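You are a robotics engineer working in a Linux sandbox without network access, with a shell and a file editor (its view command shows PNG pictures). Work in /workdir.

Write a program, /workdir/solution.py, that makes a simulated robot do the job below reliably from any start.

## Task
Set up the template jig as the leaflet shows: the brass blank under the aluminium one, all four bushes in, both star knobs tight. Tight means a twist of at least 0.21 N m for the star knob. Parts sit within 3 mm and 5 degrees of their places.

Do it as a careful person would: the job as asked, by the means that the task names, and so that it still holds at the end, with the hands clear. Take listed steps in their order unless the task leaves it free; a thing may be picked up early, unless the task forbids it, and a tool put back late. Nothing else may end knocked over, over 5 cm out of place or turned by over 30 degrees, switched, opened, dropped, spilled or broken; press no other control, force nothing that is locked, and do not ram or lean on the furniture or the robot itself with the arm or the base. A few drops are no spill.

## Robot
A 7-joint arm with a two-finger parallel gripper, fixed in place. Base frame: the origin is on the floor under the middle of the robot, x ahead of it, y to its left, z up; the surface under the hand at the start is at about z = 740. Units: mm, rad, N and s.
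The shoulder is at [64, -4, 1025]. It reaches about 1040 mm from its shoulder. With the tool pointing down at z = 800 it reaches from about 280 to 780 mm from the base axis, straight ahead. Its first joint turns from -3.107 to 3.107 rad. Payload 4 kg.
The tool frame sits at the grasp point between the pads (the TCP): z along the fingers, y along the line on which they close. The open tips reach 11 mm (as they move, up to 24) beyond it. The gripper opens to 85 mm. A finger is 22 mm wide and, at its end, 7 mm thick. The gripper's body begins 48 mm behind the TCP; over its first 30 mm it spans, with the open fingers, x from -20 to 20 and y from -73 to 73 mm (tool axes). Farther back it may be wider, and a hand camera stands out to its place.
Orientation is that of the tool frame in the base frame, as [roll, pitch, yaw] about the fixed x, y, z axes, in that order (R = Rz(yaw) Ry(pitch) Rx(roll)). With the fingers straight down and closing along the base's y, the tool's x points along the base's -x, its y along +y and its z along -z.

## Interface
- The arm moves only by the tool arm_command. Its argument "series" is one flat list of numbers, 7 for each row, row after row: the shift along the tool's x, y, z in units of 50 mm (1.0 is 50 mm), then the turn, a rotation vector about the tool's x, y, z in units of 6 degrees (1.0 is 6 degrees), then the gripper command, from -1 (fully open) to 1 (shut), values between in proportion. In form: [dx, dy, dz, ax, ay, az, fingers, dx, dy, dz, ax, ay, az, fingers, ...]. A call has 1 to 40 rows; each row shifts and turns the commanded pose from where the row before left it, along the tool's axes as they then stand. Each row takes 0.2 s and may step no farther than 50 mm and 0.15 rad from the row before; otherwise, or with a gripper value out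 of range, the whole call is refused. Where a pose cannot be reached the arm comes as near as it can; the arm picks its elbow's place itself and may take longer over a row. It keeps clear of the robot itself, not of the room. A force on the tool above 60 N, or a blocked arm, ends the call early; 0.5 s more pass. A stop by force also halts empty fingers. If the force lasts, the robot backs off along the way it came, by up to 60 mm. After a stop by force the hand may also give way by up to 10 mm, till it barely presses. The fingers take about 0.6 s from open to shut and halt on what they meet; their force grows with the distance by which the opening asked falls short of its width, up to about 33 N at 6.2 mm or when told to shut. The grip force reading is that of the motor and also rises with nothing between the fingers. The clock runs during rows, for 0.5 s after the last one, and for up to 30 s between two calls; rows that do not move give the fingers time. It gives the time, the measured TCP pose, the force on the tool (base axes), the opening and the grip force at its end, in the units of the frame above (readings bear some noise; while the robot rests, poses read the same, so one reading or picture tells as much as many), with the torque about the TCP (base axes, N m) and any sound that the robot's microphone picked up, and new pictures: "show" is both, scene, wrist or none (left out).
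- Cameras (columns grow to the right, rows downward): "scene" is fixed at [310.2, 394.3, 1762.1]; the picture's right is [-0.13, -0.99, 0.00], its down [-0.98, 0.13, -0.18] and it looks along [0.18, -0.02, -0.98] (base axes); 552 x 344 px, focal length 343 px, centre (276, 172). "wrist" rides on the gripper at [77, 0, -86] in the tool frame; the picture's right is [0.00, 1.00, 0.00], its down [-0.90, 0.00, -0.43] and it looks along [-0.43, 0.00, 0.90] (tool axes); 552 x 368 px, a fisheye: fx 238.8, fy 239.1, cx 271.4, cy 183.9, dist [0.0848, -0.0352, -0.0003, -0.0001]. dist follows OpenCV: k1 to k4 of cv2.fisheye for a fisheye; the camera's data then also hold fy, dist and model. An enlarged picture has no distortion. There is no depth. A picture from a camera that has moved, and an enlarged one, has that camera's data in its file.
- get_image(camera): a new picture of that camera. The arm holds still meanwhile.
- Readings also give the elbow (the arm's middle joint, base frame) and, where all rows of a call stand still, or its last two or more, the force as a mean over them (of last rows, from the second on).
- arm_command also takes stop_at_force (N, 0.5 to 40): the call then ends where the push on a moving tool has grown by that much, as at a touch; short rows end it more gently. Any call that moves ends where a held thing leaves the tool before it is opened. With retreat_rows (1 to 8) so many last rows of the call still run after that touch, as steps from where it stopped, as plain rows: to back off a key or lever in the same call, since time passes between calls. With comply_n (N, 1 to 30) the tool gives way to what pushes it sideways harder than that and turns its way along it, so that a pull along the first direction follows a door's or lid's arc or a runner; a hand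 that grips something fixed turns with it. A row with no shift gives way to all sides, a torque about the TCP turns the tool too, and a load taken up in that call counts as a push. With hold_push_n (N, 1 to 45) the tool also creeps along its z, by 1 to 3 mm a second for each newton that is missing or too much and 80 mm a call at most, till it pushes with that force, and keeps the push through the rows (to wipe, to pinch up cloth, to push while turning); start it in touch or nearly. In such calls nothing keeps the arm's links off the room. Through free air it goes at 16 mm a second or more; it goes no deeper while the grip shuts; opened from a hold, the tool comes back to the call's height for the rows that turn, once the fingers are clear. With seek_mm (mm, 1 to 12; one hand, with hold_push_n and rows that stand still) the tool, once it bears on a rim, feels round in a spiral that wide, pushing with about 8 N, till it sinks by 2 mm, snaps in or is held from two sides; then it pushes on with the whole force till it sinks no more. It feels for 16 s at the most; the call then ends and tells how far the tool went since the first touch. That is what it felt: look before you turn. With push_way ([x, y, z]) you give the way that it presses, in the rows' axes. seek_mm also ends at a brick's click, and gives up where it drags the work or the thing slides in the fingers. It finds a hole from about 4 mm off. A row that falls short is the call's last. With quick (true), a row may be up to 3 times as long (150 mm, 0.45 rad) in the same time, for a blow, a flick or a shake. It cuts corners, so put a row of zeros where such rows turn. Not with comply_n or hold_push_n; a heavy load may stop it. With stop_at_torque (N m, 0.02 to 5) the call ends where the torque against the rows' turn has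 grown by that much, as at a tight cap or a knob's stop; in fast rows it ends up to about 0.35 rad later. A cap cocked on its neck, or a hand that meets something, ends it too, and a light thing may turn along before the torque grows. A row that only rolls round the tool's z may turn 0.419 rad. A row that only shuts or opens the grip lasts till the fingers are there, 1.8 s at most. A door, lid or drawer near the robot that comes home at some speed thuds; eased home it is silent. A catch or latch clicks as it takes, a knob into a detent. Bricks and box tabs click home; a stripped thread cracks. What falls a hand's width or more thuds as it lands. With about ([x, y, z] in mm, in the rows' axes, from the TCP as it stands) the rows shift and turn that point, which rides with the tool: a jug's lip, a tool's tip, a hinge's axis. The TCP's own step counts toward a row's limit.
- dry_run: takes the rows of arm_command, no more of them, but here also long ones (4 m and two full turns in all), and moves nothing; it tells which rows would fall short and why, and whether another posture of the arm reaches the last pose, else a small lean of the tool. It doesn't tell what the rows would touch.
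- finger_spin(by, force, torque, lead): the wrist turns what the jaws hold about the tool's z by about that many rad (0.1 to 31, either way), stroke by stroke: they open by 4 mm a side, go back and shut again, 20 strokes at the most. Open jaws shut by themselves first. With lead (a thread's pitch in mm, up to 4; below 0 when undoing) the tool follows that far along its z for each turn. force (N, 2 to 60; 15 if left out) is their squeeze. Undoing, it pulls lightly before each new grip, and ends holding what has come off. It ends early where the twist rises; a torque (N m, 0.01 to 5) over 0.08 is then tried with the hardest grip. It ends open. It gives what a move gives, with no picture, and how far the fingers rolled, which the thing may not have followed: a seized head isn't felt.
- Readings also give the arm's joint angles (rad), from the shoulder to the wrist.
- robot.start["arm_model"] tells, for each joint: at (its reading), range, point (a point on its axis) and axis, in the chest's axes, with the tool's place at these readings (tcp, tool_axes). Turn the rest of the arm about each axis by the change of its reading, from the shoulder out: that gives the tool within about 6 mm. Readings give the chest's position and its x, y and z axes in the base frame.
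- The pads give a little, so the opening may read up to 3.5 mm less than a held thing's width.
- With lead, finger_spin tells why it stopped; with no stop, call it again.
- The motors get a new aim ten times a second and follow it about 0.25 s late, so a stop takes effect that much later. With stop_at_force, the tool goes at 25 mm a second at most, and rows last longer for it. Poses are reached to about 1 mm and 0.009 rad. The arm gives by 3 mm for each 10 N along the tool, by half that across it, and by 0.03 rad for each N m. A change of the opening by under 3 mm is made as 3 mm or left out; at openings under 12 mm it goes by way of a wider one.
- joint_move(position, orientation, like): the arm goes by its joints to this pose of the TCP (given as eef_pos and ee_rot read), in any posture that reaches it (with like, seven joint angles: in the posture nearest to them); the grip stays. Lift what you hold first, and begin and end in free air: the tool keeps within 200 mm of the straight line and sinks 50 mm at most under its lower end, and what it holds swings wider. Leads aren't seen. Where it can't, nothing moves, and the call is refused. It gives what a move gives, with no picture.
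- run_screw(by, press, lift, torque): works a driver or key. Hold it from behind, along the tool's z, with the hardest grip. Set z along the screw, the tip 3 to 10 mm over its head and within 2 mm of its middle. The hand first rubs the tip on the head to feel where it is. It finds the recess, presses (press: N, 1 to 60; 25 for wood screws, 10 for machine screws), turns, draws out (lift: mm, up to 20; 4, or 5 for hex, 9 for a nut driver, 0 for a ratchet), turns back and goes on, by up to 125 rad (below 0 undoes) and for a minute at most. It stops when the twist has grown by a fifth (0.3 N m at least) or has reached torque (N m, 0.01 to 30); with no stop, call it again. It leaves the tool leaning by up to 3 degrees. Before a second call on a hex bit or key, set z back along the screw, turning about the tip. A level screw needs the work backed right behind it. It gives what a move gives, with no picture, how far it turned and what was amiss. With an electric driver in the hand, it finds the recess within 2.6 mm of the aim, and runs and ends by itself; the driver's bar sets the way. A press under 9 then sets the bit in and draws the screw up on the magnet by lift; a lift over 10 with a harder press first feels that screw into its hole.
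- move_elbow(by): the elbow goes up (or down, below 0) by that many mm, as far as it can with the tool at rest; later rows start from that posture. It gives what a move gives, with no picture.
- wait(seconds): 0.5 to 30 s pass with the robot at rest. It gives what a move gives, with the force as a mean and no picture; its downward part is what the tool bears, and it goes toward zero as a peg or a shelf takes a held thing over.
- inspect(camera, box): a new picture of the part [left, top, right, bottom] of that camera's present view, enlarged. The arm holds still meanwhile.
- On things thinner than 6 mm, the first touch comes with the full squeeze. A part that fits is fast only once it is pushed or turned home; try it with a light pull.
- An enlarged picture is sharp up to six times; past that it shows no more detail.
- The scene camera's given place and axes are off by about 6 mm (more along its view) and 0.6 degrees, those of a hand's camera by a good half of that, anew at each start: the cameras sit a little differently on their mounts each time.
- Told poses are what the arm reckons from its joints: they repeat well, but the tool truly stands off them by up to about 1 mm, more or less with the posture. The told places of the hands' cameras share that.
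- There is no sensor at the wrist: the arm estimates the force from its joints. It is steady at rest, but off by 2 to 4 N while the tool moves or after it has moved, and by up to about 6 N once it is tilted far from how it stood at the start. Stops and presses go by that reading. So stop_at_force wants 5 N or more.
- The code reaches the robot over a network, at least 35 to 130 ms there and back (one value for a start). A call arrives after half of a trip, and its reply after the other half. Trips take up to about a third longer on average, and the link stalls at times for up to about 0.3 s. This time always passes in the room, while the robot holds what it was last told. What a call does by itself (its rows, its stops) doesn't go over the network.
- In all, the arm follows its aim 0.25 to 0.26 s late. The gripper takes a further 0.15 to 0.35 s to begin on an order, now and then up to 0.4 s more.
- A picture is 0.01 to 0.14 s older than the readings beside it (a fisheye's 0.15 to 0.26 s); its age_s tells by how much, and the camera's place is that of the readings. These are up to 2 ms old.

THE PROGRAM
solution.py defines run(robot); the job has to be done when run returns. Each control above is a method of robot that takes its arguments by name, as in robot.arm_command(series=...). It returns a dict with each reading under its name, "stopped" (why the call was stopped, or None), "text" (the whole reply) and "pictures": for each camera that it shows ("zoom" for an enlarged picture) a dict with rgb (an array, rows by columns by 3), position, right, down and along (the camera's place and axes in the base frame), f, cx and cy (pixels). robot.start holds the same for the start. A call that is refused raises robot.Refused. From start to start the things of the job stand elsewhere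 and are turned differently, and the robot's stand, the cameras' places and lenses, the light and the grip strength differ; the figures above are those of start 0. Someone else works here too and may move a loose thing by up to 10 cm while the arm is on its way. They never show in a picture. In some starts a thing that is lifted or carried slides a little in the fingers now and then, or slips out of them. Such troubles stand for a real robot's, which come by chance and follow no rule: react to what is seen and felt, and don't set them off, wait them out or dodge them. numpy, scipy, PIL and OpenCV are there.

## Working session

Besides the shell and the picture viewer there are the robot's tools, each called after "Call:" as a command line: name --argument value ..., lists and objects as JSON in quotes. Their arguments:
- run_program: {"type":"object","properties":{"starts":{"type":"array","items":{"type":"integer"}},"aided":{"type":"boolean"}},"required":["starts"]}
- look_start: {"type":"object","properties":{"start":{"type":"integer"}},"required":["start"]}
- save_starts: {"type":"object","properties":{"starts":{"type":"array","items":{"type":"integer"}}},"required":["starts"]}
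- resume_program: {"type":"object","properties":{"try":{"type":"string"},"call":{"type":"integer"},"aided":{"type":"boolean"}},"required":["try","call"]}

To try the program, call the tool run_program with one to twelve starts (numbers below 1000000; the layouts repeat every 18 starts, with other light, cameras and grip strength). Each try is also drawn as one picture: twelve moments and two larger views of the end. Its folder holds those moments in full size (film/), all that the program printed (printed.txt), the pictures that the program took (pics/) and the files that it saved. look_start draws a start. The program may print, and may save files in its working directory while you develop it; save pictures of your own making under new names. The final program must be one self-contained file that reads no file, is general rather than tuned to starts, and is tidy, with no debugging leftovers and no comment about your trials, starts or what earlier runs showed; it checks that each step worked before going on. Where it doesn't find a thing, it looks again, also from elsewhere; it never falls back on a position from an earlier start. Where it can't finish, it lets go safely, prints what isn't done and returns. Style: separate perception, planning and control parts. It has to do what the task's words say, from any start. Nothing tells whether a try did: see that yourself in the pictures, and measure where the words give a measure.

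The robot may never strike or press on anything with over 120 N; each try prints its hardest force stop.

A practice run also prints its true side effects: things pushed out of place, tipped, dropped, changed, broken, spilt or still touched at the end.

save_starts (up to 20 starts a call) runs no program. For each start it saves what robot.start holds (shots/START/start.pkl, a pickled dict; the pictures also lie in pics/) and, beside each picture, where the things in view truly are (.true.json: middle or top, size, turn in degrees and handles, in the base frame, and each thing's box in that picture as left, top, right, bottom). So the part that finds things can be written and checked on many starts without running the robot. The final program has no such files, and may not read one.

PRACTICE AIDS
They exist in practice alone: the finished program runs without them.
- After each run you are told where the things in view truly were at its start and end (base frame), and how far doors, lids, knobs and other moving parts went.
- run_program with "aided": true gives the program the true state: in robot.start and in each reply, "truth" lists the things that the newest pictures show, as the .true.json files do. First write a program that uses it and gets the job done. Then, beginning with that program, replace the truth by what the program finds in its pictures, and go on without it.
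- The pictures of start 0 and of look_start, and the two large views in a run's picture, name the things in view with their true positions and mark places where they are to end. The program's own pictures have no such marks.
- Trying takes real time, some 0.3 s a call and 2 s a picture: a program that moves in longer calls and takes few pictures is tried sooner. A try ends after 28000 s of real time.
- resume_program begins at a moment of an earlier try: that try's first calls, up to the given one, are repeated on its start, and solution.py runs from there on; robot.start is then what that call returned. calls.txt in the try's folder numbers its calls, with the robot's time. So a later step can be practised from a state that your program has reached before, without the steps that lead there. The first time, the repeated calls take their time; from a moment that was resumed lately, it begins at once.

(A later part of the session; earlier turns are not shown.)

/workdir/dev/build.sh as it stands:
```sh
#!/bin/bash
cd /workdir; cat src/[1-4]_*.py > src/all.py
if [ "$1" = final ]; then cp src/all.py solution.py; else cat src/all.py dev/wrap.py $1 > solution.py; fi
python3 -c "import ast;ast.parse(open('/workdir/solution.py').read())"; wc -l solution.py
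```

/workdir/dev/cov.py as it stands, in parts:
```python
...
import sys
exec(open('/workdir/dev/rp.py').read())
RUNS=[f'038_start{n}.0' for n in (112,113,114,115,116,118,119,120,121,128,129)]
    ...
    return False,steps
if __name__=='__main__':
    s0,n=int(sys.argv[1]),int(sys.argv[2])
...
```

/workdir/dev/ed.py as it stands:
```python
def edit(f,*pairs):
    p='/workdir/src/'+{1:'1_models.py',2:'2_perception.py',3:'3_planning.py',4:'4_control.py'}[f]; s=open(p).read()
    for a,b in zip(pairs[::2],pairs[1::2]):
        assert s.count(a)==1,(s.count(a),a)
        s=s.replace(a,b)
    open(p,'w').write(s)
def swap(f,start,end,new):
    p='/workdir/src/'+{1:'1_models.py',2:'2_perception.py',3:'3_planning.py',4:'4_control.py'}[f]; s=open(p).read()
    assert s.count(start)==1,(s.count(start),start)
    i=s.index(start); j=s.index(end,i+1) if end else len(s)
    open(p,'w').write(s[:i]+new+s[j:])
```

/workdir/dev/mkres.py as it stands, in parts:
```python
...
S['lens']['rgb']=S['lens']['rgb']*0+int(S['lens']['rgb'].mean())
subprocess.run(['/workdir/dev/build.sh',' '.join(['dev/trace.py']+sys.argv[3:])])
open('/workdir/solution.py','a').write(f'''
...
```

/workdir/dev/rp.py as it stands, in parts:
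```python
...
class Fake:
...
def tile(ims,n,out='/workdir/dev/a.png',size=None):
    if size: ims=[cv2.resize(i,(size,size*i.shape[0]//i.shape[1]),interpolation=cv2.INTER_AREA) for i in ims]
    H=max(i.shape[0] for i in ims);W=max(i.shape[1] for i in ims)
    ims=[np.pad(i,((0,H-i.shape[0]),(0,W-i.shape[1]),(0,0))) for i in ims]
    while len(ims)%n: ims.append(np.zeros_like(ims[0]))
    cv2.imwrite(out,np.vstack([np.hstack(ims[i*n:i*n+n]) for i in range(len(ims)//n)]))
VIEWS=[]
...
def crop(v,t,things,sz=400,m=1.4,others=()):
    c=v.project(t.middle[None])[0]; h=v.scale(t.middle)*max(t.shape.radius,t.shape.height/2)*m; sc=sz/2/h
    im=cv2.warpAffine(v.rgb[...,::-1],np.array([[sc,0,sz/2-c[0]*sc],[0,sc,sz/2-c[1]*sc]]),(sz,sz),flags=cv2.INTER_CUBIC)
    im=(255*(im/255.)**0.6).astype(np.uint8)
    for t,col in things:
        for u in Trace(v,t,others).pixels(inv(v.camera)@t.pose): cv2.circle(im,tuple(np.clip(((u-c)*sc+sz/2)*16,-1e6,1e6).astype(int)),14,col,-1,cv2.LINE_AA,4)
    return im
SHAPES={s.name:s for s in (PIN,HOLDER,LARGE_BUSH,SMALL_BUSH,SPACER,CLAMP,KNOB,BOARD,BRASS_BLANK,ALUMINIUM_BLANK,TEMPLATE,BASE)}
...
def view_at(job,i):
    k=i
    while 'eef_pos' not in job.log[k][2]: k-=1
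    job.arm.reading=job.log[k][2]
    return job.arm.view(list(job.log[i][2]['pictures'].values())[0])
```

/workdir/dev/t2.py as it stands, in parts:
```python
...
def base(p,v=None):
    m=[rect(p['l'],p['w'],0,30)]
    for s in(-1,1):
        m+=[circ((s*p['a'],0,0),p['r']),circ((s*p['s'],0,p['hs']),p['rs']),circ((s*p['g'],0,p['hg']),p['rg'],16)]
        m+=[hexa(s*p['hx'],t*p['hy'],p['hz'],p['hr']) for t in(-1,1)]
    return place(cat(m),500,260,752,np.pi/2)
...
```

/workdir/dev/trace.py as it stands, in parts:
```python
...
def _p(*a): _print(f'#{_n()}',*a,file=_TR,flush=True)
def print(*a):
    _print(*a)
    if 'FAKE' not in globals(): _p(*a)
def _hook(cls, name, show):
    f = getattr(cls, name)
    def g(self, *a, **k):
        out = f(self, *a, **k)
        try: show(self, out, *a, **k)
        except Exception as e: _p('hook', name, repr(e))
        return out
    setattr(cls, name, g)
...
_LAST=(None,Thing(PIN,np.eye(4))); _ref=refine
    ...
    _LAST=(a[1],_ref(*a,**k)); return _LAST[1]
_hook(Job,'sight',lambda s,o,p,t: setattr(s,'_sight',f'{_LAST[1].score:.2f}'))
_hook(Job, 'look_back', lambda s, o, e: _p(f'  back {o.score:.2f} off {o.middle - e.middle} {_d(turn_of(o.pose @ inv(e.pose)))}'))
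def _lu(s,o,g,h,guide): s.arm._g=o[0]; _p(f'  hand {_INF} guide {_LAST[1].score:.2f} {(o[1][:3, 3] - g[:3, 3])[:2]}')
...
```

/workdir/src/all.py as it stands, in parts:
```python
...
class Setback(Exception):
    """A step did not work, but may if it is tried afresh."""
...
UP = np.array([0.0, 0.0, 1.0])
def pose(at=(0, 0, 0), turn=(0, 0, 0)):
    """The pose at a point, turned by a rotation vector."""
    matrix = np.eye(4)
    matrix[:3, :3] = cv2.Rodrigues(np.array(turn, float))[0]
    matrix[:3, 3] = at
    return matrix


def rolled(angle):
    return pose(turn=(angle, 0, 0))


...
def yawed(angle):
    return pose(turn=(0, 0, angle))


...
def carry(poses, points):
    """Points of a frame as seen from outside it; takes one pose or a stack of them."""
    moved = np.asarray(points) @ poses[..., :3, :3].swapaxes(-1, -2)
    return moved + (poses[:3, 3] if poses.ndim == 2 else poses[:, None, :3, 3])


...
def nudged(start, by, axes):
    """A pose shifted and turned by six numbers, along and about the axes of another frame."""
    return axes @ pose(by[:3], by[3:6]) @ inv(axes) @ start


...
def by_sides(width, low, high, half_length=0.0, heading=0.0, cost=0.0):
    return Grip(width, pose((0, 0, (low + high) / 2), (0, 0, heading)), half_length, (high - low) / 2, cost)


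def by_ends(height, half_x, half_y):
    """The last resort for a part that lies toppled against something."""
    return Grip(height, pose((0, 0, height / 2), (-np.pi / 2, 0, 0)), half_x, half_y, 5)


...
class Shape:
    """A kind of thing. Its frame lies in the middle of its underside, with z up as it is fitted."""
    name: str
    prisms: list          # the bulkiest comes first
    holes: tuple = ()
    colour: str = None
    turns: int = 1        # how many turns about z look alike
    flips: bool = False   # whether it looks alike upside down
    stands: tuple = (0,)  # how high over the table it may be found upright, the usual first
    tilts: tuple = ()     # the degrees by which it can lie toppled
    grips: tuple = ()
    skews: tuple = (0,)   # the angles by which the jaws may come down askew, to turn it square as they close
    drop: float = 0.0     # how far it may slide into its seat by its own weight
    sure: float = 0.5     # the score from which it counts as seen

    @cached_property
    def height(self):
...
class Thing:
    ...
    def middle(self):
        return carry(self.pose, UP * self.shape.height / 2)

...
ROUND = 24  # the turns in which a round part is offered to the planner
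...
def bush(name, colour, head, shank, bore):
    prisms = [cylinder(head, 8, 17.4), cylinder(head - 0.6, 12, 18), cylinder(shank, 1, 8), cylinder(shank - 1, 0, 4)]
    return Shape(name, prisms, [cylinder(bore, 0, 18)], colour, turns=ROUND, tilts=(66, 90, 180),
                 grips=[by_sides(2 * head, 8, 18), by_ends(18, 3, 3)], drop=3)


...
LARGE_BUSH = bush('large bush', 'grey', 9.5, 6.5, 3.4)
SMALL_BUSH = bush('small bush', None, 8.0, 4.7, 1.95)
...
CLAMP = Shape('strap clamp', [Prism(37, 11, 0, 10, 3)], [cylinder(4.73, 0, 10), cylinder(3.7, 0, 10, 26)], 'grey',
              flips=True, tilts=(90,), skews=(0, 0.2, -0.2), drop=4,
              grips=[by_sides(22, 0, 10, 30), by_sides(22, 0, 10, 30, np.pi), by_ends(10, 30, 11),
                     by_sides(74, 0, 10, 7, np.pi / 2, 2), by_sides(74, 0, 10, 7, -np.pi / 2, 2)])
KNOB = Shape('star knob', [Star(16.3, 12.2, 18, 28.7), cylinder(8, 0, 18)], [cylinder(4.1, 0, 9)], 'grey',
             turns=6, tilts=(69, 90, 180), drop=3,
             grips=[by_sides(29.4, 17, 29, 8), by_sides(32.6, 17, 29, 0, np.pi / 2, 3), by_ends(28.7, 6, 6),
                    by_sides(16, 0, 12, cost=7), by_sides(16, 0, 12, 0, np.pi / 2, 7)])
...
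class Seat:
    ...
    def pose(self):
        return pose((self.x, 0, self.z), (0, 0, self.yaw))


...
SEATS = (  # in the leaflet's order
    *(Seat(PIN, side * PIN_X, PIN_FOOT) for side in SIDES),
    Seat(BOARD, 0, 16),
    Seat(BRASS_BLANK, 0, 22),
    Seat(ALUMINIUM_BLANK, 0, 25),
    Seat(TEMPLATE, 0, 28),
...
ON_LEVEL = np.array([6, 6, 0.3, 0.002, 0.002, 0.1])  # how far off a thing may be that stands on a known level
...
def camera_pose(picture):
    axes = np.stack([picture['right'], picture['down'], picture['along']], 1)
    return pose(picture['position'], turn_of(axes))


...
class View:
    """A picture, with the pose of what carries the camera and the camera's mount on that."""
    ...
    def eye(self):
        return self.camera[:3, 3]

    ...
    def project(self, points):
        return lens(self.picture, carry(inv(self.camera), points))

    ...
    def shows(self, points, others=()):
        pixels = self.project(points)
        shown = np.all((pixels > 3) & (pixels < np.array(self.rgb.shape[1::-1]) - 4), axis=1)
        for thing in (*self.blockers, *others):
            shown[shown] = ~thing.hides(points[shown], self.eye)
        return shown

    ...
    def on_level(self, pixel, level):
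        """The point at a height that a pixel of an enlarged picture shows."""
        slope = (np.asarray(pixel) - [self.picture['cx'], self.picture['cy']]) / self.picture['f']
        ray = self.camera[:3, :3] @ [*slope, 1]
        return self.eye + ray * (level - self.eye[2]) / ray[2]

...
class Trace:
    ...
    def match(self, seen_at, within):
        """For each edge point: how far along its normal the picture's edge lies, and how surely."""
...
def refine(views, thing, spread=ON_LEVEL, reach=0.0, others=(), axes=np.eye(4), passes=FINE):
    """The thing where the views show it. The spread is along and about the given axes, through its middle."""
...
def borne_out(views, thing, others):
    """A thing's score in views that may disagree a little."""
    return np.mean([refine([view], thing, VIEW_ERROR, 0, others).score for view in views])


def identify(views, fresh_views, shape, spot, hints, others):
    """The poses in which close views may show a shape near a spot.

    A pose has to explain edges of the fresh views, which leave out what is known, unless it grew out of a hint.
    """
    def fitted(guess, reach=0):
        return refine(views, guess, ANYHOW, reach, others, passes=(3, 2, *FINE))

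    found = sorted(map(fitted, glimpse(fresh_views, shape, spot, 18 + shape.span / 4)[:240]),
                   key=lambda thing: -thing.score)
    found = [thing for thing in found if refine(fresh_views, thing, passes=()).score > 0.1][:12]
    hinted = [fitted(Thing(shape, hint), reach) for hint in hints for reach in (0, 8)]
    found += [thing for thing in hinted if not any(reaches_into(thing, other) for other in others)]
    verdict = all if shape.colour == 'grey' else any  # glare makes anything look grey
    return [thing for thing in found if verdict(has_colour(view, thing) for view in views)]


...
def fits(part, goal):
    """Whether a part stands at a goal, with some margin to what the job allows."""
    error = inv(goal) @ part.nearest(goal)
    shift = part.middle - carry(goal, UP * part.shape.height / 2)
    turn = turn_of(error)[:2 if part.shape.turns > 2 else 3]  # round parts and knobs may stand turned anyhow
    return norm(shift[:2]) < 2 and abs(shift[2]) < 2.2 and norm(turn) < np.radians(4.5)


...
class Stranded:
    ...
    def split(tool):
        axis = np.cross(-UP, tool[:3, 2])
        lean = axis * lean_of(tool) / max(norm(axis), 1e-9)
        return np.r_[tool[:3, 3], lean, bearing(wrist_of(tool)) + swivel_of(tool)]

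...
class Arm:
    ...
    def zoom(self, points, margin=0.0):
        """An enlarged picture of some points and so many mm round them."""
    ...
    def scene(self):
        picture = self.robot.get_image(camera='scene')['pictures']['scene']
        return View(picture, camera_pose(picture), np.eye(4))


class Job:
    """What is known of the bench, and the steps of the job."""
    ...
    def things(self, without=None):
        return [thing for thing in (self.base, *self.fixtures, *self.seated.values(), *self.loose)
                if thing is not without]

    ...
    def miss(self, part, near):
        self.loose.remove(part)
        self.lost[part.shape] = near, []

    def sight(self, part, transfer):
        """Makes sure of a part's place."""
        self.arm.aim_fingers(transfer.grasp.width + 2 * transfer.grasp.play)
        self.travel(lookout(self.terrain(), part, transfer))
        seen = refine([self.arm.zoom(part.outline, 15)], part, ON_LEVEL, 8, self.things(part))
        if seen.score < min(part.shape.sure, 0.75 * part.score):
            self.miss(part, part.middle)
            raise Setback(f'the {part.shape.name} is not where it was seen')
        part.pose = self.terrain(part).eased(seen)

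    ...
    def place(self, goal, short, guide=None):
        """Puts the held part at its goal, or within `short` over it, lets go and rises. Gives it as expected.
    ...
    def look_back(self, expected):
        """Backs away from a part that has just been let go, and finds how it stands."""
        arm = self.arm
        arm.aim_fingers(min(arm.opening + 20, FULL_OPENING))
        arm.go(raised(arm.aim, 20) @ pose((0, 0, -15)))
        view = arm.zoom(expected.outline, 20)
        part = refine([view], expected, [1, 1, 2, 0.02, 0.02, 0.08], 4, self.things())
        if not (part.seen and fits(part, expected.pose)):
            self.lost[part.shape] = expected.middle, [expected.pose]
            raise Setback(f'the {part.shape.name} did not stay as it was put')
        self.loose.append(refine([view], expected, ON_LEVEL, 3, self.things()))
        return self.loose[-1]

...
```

View /workdir/dev/a.png

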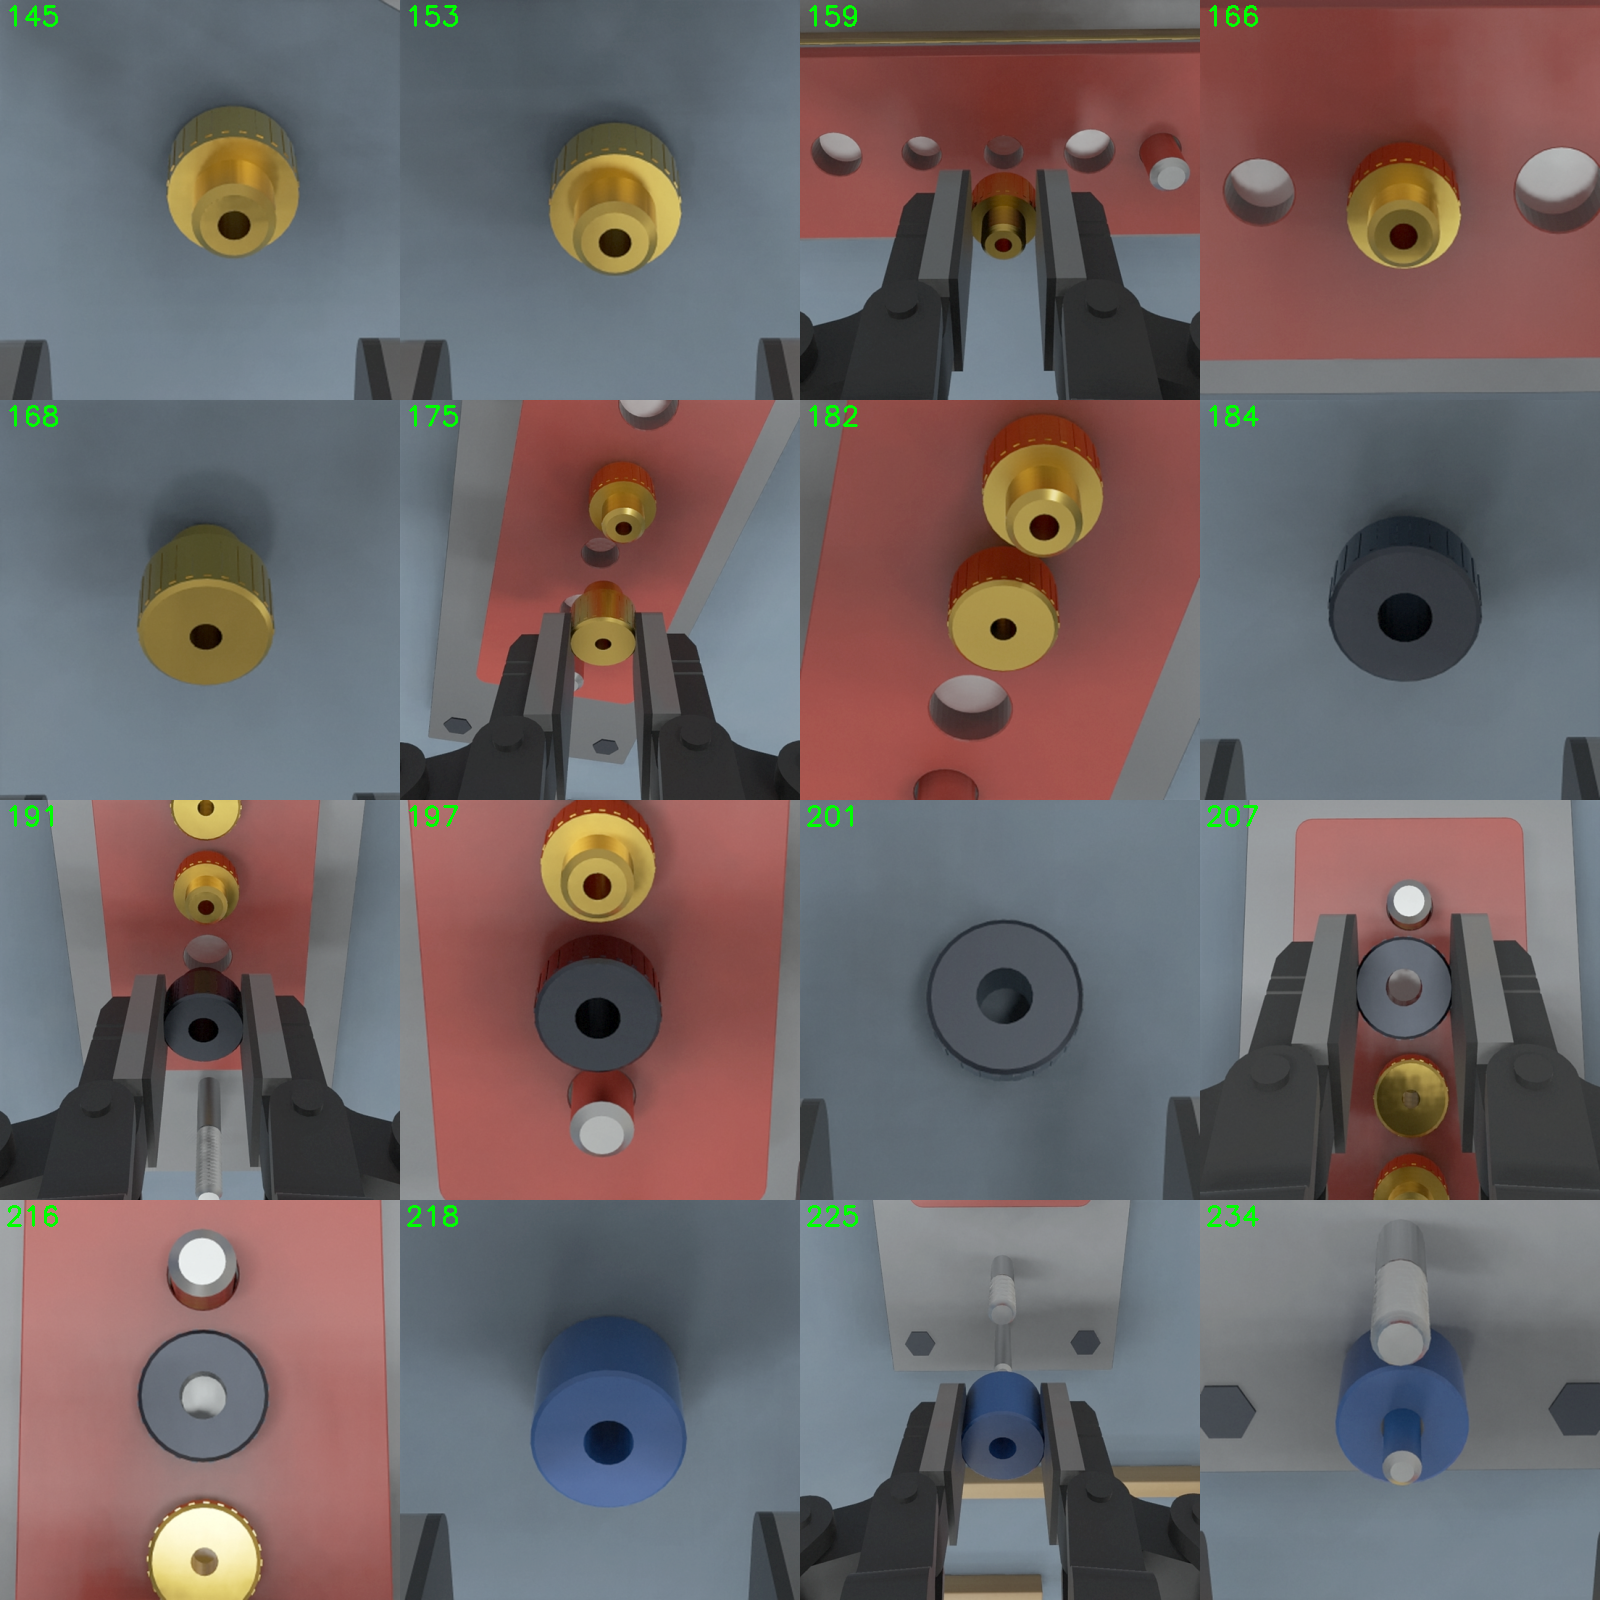

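```bash
cd /workdir; for r in runs/*_start9 runs/*_start117 runs/*_start135 runs/*_start153; do echo == $r; grep -i "small bush" $r/trace.txt | cut -c1-150 | head -14; done; python3 - <<'E'
import json,glob
for n in range(18):
    for f in glob.glob(f'/workdir/shots/{n}/pics/*scene.true.json'):
        for t in json.load(open(f))['things']:
            if abs(t.get('tilt',0))>3: print(n,t['name'],t['centre'],t['tilt'])
E
python3 - <<'E'
import json
print(json.load(open(__import__('glob').glob('/workdir/shots/9/pics/*scene.true.json')[0]))['things'][7])
E
```

```text
== runs/021_start9
#129 PICK small bush at [329.07  91.16 748.56] tilt 0.0 cost 2.3 lean 12.0/12.0 play 6.0 short 2.4  sight 0.82
#144 Trying again: the small bush is not where it was seen.
#152 PICK small bush at [ 570.68 -121.34  761.02] tilt 2.6 cost 1.0 lean 2.6/0.0 play 6.0 short 2.3  sight 0.65
#157 Trying again: the fingers did not close on the small bush.
#159 PICK small bush at [ 574.62 -123.07  761.14] tilt 2.6 cost 1.0 lean 2.6/0.0 play 6.0 short 2.3  sight 0.64
#164 Trying again: the fingers did not close on the small bush.
#167 PICK small bush at [ 576.9  -126.72  761.29] tilt 2.6 cost 1.0 lean 2.6/0.0 play 6.0 short 2.3  sight 0.67
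#172 Trying again: the fingers did not close on the small bush.
#174 PICK small bush at [ 577.11 -131.43  761.41] tilt 2.6 cost 1.0 lean 2.6/0.0 play 6.0 short 2.3  sight 0.69
#179 Trying again: the fingers did not close on the small bush.
#182 PICK small bush at [ 574.68 -135.55  761.52] tilt 2.6 cost 1.0 lean 2.6/0.0 play 6.0 short 2.3  sight 0.68
#187 Trying again: the fingers did not close on the small bush.
#189 Trying again: the small bush is not where it was seen.
#198 Trying again: the small bush is not where it was seen.
== runs/022_start9
#121 PICK small bush at [398.55 255.07 748.83] tilt 0.0 cost 0.8 lean 0.0/0.0 play 6.0 short 2.3  sight 0.81
#135 PICK small bush at [329.14  91.09 748.87] tilt 0.0 cost 2.6 lean 12.0/12.0 play 6.0 short 1.7  sight 0.82
== runs/023_start9
#200 Not done: locating pin not in place; backing board not in place; brass blank not in place; aluminium blank not in place; drill template not in pl
== runs/034_start9
#177   miss small bush [398. 256. 749.] 0.06
#237   examine small bush [375. 253. 750.] h0 -> [376.22 252.16 748.66] 0.60 tilt 90.0
#240 PICK small bush at [376.02 253.13 748.72] tilt 90.0 cost 7.6 lean 42.0/48.0 play 6.0 short 0.5 ASIDE sight 0.82
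#255 PICK small bush at [329.58  90.95 748.89] tilt 0.0 cost 2.3 lean 12.0/12.0 play 6.0 short 2.4  sight 0.81
#269 PICK small bush at [331.87 444.09 748.89] tilt 0.0 cost 0.9 lean 0.0/0.0 play 6.0 short 2.3  sight 0.85
#277 DROP small bush 7 11 [477.4 299.1 837. ]
#277 Trying again: the small bush slipped out of the fingers.
#283   examine small bush [501. 272. 777.] h1 -> none 0.18
#291   examine small bush [412. 362. 750.] h0 -> [413.04 361.45 749.  ] 0.80 tilt 0.0
#293 PICK small bush at [413.37 361.48 748.97] tilt 0.0 cost 0.9 lean 0.0/0.0 play 6.0 short 2.3  sight 0.84
== runs/038_start117
#28 Not done: locating pin not in place; locating pin not in place; backing board not in place; brass blank not in place; aluminium blank not in place
== runs/043_start117
#148 PICK small bush at [399.11 255.4  748.76] tilt 0.0 cost 0.8 lean 0.0/0.0 play 6.0 short 2.3  sight 0.79
#155 DROP small bush 0 6 [399.2 255.5 830.5]
#155 Trying again: the small bush slipped out of the fingers.
#161   examine small bush [399. 255. 749.] h1 -> [409.14 266.32 747.95] 0.60 tilt 90.0
#163 PICK small bush at [409.01 265.9  748.07] tilt 90.0 cost 9.2 lean 30.0/60.0 play 6.0 short 0.9 ASIDE sight 0.81
#166 Trying again: the fingers did not close on the small bush.
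#168 PICK small bush at [409.06 265.86 748.18] tilt 90.0 cost 12.2 lean 30.0/60.0 play 6.0 short 0.9 ASIDE sight 0.80
#182 PICK small bush at [330.44  91.51 748.75] tilt 0.0 cost 2.3 lean 12.0/12.0 play 6.0 short 2.4  sight 0.79
#196 PICK small bush at [331.59 443.45 748.76] tilt 0.0 cost 0.9 lean 0.0/0.0 play 6.0 short 2.3  sight 0.84
#203 DROP small bush 2 12 [331.4 445.5 837.2]
#203 Trying again: the small bush slipped out of the fingers.
#209   examine small bush [332. 443. 749.] h1 -> [331.12 444.17 748.98] 0.75 tilt 0.0
#211 PICK small bush at [331.66 444.29 748.98] tilt 0.0 cost 0.9 lean 0.0/0.0 play 6.0 short 2.3  sight 0.83
== runs/050_start135
#124 PICK small bush at [398.34 254.83 749.31] tilt 0.0 cost 0.8 lean 0.0/0.0 play 6.0 short 2.3  sight 0.86
#132 DROP small bush 4 6 [474.7 250.  829. ]
#132 Trying again: the small bush slipped out of the fingers.
#138   examine small bush [500. 249. 777.] h1 -> none 0.19
#146   examine small bush [426. 252. 749.] h1 -> [426.32 252.18 748.95] 0.82 tilt 0.0
#148 PICK small bush at [426.03 252.01 749.  ] tilt 0.0 cost 0.8 lean 0.0/0.0 play 6.0 short 2.3  sight 0.86
#163 PICK small bush at [329.56  91.24 749.41] tilt 0.0 cost 2.6 lean 12.0/12.0 play 6.0 short 1.7  sight 0.86
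#171 DROP small bush 14 18 [486.5 258.8 842.7]
#171 Trying again: the small bush slipped out of the fingers.
#177   examine small bush [501. 271. 777.] h1 -> none 0.21
#185   examine small bush [365. 259. 752.] h0 -> [364.   259.79 748.61] 0.67 tilt 90.0
#187 PICK small bush at [363.8  259.3  748.52] tilt 90.0 cost 0.9 lean 6.3/6.0 play 6.0 short 0.0 ASIDE sight 0.76
#201 PICK small bush at [333.39 444.99 748.26] tilt 90.0 cost 14.5 lean 66.0/24.0 play 6.0 short 1.8  sight 0.84
== runs/054_start153
#386 PICK small bush at [398.89 254.79 748.1 ] tilt 0.0 cost 0.8 lean 0.0/0.0 play 6.0 short 2.3  sight 0.69
#394 DROP small bush 4 6 [475.8 250.7 829.7]
#394 Trying again: the small bush slipped out of the fingers.
#400   examine small bush [501. 249. 776.] h1 -> none 0.16
#408   examine small bush [431. 253. 748.] h1 -> [431.45 253.07 748.23] 0.69 tilt 0.0
#408   searched small bush 
#410 PICK small bush at [430.95 252.52 748.29] tilt 0.0 cost 0.8 lean 0.0/0.0 play 6.0 short 2.3  sight 0.68
#426 PICK small bush at [329.95  90.86 748.13] tilt 0.0 cost 2.6 lean 12.0/12.0 play 6.0 short 1.7  sight 0.73
{'name': 'small drill bush', 'centre': [330.0, 91.0, 749.0], 'size': [16.0, 16.0, 18.0], 'yaw': 133.0, 'tilt': 0, 'foot_top_z': [740.0, 758.0], 'box': [337, 246, 344, 252]}
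```

```bash
cd /workdir; cat runs/056_start207/pics/145_zoom.json; echo; cat > /tmp/cr.py <<'E'
import sys
exec(open('/workdir/dev/rp.py').read())
def load(run,name):
    j=json.load(open(f'/workdir/runs/{run}/pics/{name}.json')); j=j.get('camera_data',j)
    j['rgb']=cv2.imread(f'/workdir/runs/{run}/pics/{name}.png')[...,::-1].copy()
    return View(j,camera_pose(j),np.eye(4))
if __name__=='__main__':
  ims=[]
  for f in sorted(glob.glob('/workdir/runs/056_start207/pics/*.png'))[:36]:
    n=f.split('/')[-1][:-4]; v=load('056_start207',n)
    for c in ([399,255,749],):
        t=Thing(SMALL_BUSH,pose((c[0],c[1],740)))
        if v.shows(t.middle[None])[0] and carry(inv(v.camera),t.middle)[2]>50:
            im=crop(v,t,[],250,5); cv2.putText(im,n,(5,25),0,0.7,(0,255,0),2); ims.append(im)
  tile(ims,6)
E
python3 /tmp/cr.py
```

```text
{"position": [489.3, 378.9, 908.1], "right": [0.5006, -0.8657, -0.0019], "down": [-0.7798, -0.4519, 0.4332], "along": [-0.3759, -0.2154, -0.9013], "f": 1974.9, "cx": 295.9, "cy": 240.9, "age_s": 0.17}
```

View /workdir/dev/a.png

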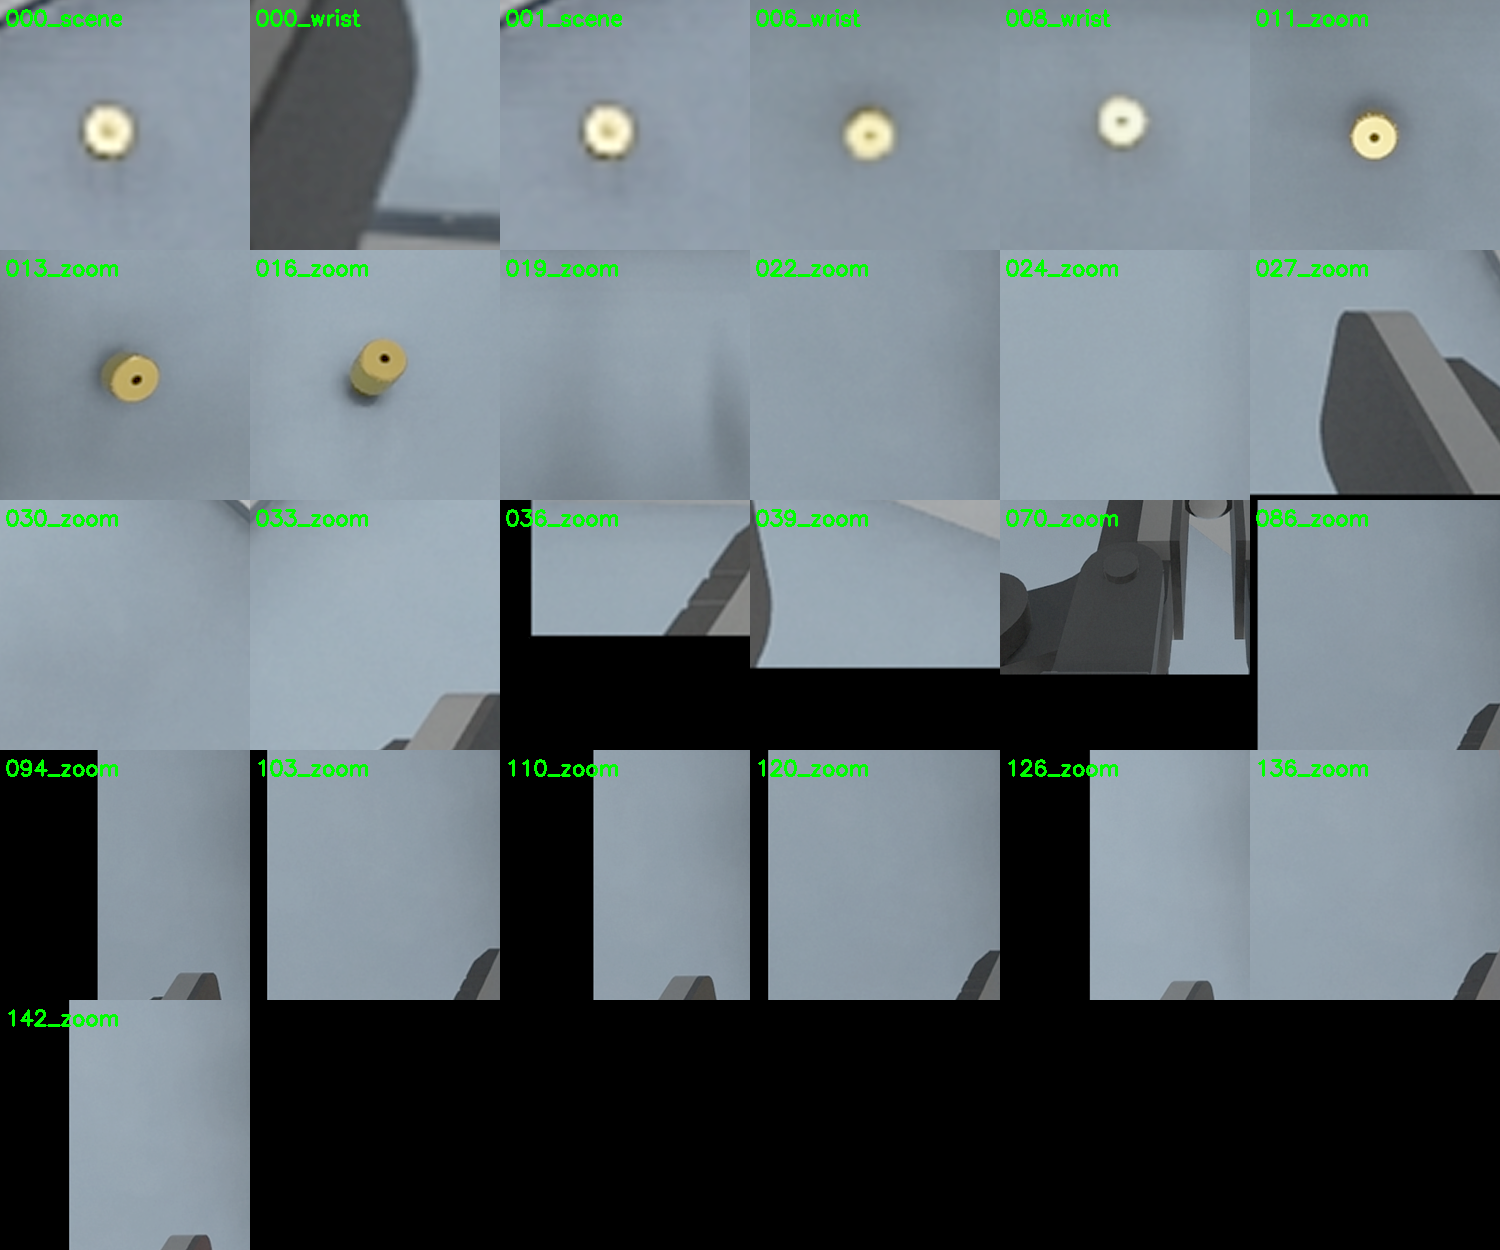

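```bash
cd /workdir; cat > dev/twin.py <<'E'
import sys,re,os
exec(open('/workdir/dev/rp.py').read())
def twin(t):
    c=t.shape.prisms[0].centre
    turn=yawed(np.pi) if t.shape is CLAMP else rolled(np.pi)
    return Thing(t.shape,t.pose@pose(c)@turn@pose(-c))
out=[]
for run in sys.argv[2:]:
    if not os.path.exists(f'/workdir/runs/{run}/log.pkl'): continue
    F=Fake(run); job=Job(F); job.log=F.log; base=None; last=None
    for l in open(f'/workdir/runs/{run}/trace.txt'):
        m=re.match(r'#(\d+) base \[(.*?)\] (\S+)',l)
        if m: base=pose(np.array(m[2].split(),float),(0,0,np.radians(float(m[3]))))
        m=re.match(r'#(\d+) PICK (.*?) at \[(.*?)\] tilt (\S+)',l)
        cands=None
        if m:
            sh=SHAPES[m[2]]; last=(sh,'ASIDE' in l); tilt=float(m[4]); i=int(m[1]); kind='sight'
            if sh in (SMALL_BUSH,LARGE_BUSH,KNOB,CLAMP) and (tilt<3 or tilt>177):
                mid=np.array(m[3].split(),float)
                yaws={KNOB:np.arange(6)*np.pi/18,CLAMP:np.arange(48)*np.pi/24}.get(sh,[0])
                cands=[Thing(sh,pose(mid)@yawed(y)@rolled(np.pi*(tilt>90))@pose(-UP*sh.height/2)) for y in yaws]
        m=re.match(r'#(\d+)   back',l)
        if m and last and not last[1] and last[0] in (SMALL_BUSH,LARGE_BUSH,KNOB,CLAMP):
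            sh=last[0]; i=int(m[1]); kind='back'; tilt=0
            if F.log[i][0]!='inspect': continue
            v=view_at(job,i); seat=min((s for s in SEATS if s.shape is sh),key=lambda s:norm(v.project(Thing(sh,base@s.pose).middle)-np.array(v.rgb.shape[1::-1])/2))
            cands=[Thing(sh,base@seat.pose@yawed(y)) for y in (np.arange(6)*np.pi/18 if sh is KNOB else [0])]
        if cands and F.log[i][0]=='inspect':
            v=view_at(job,i)
            if len(cands)>6: cands=sorted(cands,key=lambda c:-refine([v],c,ON_LEVEL,8,passes=(1.2,)).score)[:4]
            a=max((refine([v],c,[6,6,2,.01,.01,.1],8) for c in cands),key=lambda t:t.score)
            b=refine([v],twin(a),[1,1,1,.01,.01,.02],0); b2=refine([v],twin(a),[2,2,2,.01,.01,.02],3)
            ang=np.degrees(np.arccos(((v.eye-a.middle)/norm(v.eye-a.middle))[2]))
            out.append((run,i,kind,sh.name,tilt,ang,a.score,b.score,b2.score))
    VIEWS.clear()
pickle.dump(out,open(sys.argv[1],'wb'))
E
export OMP_NUM_THREADS=1; time (python3 dev/twin.py /tmp/tw1.pkl $(cd runs; ls -d 035_* 038_* 043_* 045_*) & python3 dev/twin.py /tmp/tw2.pkl $(cd runs; ls -d 050_* 053_* 054_*); wait)
python3 - <<'E'
import pickle,collections,numpy as np
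D=pickle.load(open('/tmp/tw1.pkl','rb'))+pickle.load(open('/tmp/tw2.pkl','rb'))
G=collections.defaultdict(list)
for r in D: G[(r[3],r[2],r[4]>90)].append(r)
for k,v in sorted(G.items()):
    d=np.array([r[8]-r[6] for r in v]); w=sorted(v,key=lambda r:r[6]-r[8])[:4]
    print(k,len(v),'twin-own: median %.2f'%np.median(d),[(r[0][:3]+r[0][9:],r[1],int(r[5]),round(r[6],2),round(r[7],2),round(r[8],2)) for r in w])
E
```

```text
('large bush', 'back', False) 107 twin-own: median -0.37 [('043117', 341, 51, 0.48, 0.36, 0.36), ('043117', 293, 60, 0.62, 0.4, 0.41), ('045130', 489, 16, 0.54, 0.33, 0.33), ('053145', 320, 62, 0.65, 0.43, 0.44)]
('large bush', 'sight', False) 132 twin-own: median -0.39 [('035106', 155, 15, 0.62, 0.38, 0.38), ('050138', 727, 5, 0.64, 0.37, 0.37), ('045127', 299, 26, 0.62, 0.34, 0.34), ('053145', 275, 26, 0.66, 0.38, 0.38)]
('large bush', 'sight', True) 6 twin-own: median -0.25 [('054152', 330, 19, 0.82, 0.6, 0.6), ('043117', 260, 21, 0.8, 0.56, 0.58), ('050138', 751, 19, 0.79, 0.56, 0.56), ('053152', 336, 61, 0.54, 0.27, 0.27)]
('small bush', 'back', False) 109 twin-own: median -0.38 [('054153', 424, 23, 0.67, 0.38, 0.38), ('050141', 134, 22, 0.69, 0.39, 0.39), ('045130', 440, 24, 0.7, 0.4, 0.4), ('045133', 343, 25, 0.75, 0.44, 0.44)]
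('small bush', 'sight', False) 142 twin-own: median -0.37 [('053147', 167, 25, 0.71, 0.44, 0.44), ('045130', 382, 25, 0.7, 0.41, 0.41), ('050141', 122, 23, 0.69, 0.4, 0.41), ('054153', 410, 25, 0.69, 0.39, 0.39)]
('small bush', 'sight', True) 6 twin-own: median -0.21 [('043126', 267, 25, 0.63, 0.54, 0.54), ('043126', 281, 16, 0.76, 0.59, 0.6), ('038128', 148, 20, 0.76, 0.61, 0.6), ('043125', 197, 42, 0.78, 0.52, 0.53)]
('star knob', 'back', False) 101 twin-own: median -0.37 [('053150', 498, 24, 0.65, 0.37, 0.39), ('054153', 601, 61, 0.68, 0.4, 0.4), ('054158', 354, 26, 0.62, 0.32, 0.32), ('050141', 390, 24, 0.6, 0.3, 0.3)]
('star knob', 'sight', False) 122 twin-own: median -0.37 [('050141', 377, 25, 0.62, 0.34, 0.34), ('054153', 548, 24, 0.64, 0.35, 0.35), ('054158', 324, 27, 0.65, 0.36, 0.36), ('035111', 268, 24, 0.64, 0.34, 0.34)]
('star knob', 'sight', True) 5 twin-own: median -0.27 [('038112', 246, 20, 0.79, 0.72, 0.72), ('050138', 987, 20, 0.8, 0.71, 0.72), ('054153', 572, 72, 0.63, 0.36, 0.36), ('045134', 555, 52, 0.79, 0.5, 0.5)]
('strap clamp', 'back', False) 105 twin-own: median -0.11 [('043117', 432, 5, 0.54, 0.54, 0.64), ('045131', 430, 24, 0.53, 0.62, 0.62), ('050135', 291, 24, 0.64, 0.7, 0.7), ('038129', 225, 23, 0.64, 0.68, 0.68)]
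('strap clamp', 'sight', False) 166 twin-own: median -0.14 [('038120', 213, 47, 0.7, 0.69, 0.69), ('053151', 397, 57, 0.68, 0.65, 0.63), ('045130', 573, 23, 0.6, 0.51, 0.51), ('054153', 534, 12, 0.65, 0.56, 0.56)]
real	1m58.012s
user	3m13.676s
sys	0m4.386s
```

```bash
cd /workdir; for x in 043_start117:432 045_start131:430 050_start135:291 038_start129:225; do r=${x%:*}; n=${x#*:}; grep -B4 "^#$n   back" runs/$r/trace.txt | cut -c1-140 | grep -v "hand\|down"; done; python3 - <<'E'
import pickle
D=pickle.load(open('/tmp/tw1.pkl','rb'))+pickle.load(open('/tmp/tw2.pkl','rb'))
v=sorted([r for r in D if r[3]=='strap clamp' and r[2]=='back'],key=lambda r:r[6]-r[7])
print([(r[0][:3]+r[0][9:],r[1],round(r[6],2),round(r[7],2)) for r in v[:14]])
E
cat > /tmp/v.py <<'E'
exec(open('/workdir/dev/rp.py').read())
ims=[]
for x in '043_start117:432 045_start131:430 050_start135:291 038_start129:225'.split():
    r,n=x.split(':'); F=Fake(r); job=Job(F); job.log=F.log; ims.append(view_at(job,int(n)).rgb[...,::-1])
tile(ims,4,size=400)
E
python3 /tmp/v.py
```

```text
#417   searched; truth []
#419 PICK strap clamp at [609.28 599.62 745.76] tilt 0.0 cost 6.5 lean 36.0/36.0 play 6.0 short 0.0  sight 0.76
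#432   back 0.78 off [0.64 0.17 0.67] [0.  0.  0.1]
#415   searched; truth []
#417 PICK strap clamp at [435.4  526.59 745.16] tilt 0.1 cost 1.5 lean 0.1/0.0 play 6.0 short 0.0  sight 0.72
#430   back 0.78 off [ 0.48 -0.03  0.35] [ 0.   0.  -0.1]
#274   back 0.80 off [-0.12  0.24  0.06] [-0. -0. -0.]
#277 PICK strap clamp at [433.6  486.05 745.17] tilt 0.0 cost 1.7 lean 0.0/0.0 play 6.0 short 0.0  sight 0.87
#291   back 0.88 off [-0.29  0.19  0.45] [-0. -0.  0.]
#211   back 0.80 off [-0.21  0.27 -0.13] [-0. -0.  0.]
#213 PICK strap clamp at [ 384.84 -344.1   744.55] tilt 0.0 cost 1.5 lean 0.0/0.0 play 6.0 short 0.0  sight 0.84
#225   back 0.85 off [0.3  0.17 0.47] [-0.  0. -0.]
[('045131', 430, 0.53, 0.62), ('050135', 291, 0.64, 0.7), ('038129', 225, 0.64, 0.68), ('045130', 586, 0.55, 0.57), ('045134', 477, 0.77, 0.78), ('038121', 229, 0.68, 0.69), ('038120', 244, 0.76, 0.76), ('045133', 529, 0.73, 0.74), ('035111', 225, 0.64, 0.64), ('043117', 432, 0.54, 0.54), ('054153', 517, 0.63, 0.61), ('035105', 264, 0.68, 0.66), ('035111', 239, 0.61, 0.6), ('038129', 242, 0.7, 0.68)]
```

View /workdir/dev/a.png

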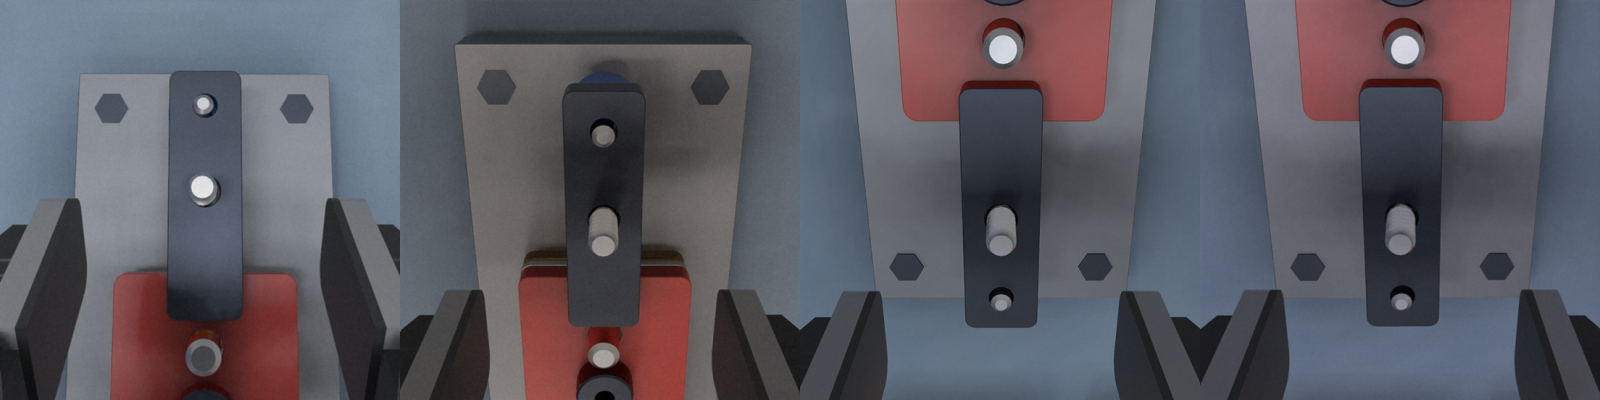

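```bash
cd /workdir; python3 - <<'E'
import sys; sys.path.insert(0,'dev')
from ed import *
edit(1,"""    stands: tuple = (0,)  # how high""","""    twin: tuple = ()      # a turn about its bulk after which it looks much alike, but does not fit
    stands: tuple = (0,)  # how high""",
"""colour, turns=ROUND, tilts=(66, 90, 180),
                 grips=[by_sides(2 * head, 8, 18), by_ends(18, 3, 3)], drop=3)""",
"""colour, turns=ROUND, twin=(np.pi, 0, 0),
                 tilts=(66, 90, 180), grips=[by_sides(2 * head, 8, 18), by_ends(18, 3, 3)], drop=3)""",
"flips=True, tilts=(90,), skews=(0, 0.2, -0.2), drop=4,","flips=True, twin=(0, 0, np.pi), tilts=(90,), skews=(0, 0.2, -0.2), drop=4,",
"turns=6, tilts=(69, 90, 180), drop=3,","turns=6, twin=(np.pi, 0, 0), tilts=(69, 90, 180), drop=3,")
edit(2,'''def identify(views,''','''def wrong_way_round(view, thing, others):
    """Whether a view shows a thing's twin rather than the thing: a bush or a knob on its head, a clamp end for end."""
    if not thing.shape.twin:
        return False
    turned = nudged(thing.pose, (0, 0, 0, *thing.shape.twin), thing.pose @ pose(thing.shape.prisms[0].centre))
    return borne_out([view], Thing(thing.shape, turned), others) > thing.score + 0.03


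def identify(views,''')
edit(4,"""        seen = refine([self.arm.zoom(part.outline, 15)], part, ON_LEVEL, 8, self.things(part))
        if seen.score < min(part.shape.sure, 0.75 * part.score):
            self.miss(part, part.middle)
            raise Setback(f'the {part.shape.name} is not where it was seen')
""","""        view, others = self.arm.zoom(part.outline, 15), self.things(part)
        seen = refine([view], part, ON_LEVEL, 8, others)
        if seen.score < min(part.shape.sure, 0.75 * part.score) or wrong_way_round(view, seen, others):
            self.miss(part, part.middle)
            raise Setback(f'the {part.shape.name} does not lie as it was seen')
""",
'''"""Makes sure of a part's place."""''','''"""Makes sure of where and how a part lies."""''',
"""        if not (part.seen and fits(part, expected.pose)):
""","""        if not (part.seen and fits(part, expected.pose)) or wrong_way_round(view, part, self.things()):
""")
s=open('dev/trace.py').read()
s=s.replace("_hook(Job,'sight',lambda s,o,p,t: setattr(s,'_sight',f'{_LAST[1].score:.2f}'))",
"""_ww=wrong_way_round; _TW=''
def wrong_way_round(v,t,o):
    global _TW
    r=_ww(v,t,o); _TW=f'{t.score:.2f}'+(f' twin {_LAST[1].score:.2f}' if t.shape.twin else '')
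    if r: _p('  TWIN',t.shape.name,_TW)
    return r
_hook(Job,'sight',lambda s,o,p,t: setattr(s,'_sight',_TW))""")
s=s.replace("_p(f'  back {o.score:.2f} off","_p(f'  back {_TW} off")
open('dev/trace.py','w').write(s)
E
dev/build.sh dev/trace.py; awk 'length>120' src/all.py
cat > /tmp/t207.py <<'E'
exec(open('/tmp/cr.py').read().split("if __name__")[0])
for n,at in (('145_zoom',(423,341,740)),('153_zoom',(423,341,740)),('166_zoom',(501,249,768)),('168_zoom',(330,91,740)),('182_zoom',(501,271,768))):
    v=load('056_start207',n)
    c=v.on_level(np.array(v.rgb.shape[1::-1])/2,at[2]+9)
    a=max((refine([v],Thing(SMALL_BUSH,pose((c[0]+dx,c[1]+dy,at[2]))),ON_LEVEL,8) for dx in (-5,5) for dy in (-5,5)),key=lambda t:t.score)
    turned = nudged(a.pose, (0, 0, 0, *a.shape.twin), a.pose @ pose(a.shape.prisms[0].centre))
    print(n,a.middle,round(a.score,2),round(borne_out([v],Thing(SMALL_BUSH,turned),[]),2),wrong_way_round(v,a,[]))
E
python3 /tmp/t207.py
```

```text
2050 solution.py
145_zoom [425.03 339.65 748.91] 0.64 0.73 True
153_zoom [426.6  339.24 748.97] 0.63 0.77 True
166_zoom [498.62 249.51 777.01] 0.57 0.75 True
168_zoom [327.42  91.55 749.15] 0.85 0.4 False
182_zoom [501.15 271.95 777.02] 0.87 0.39 False
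```

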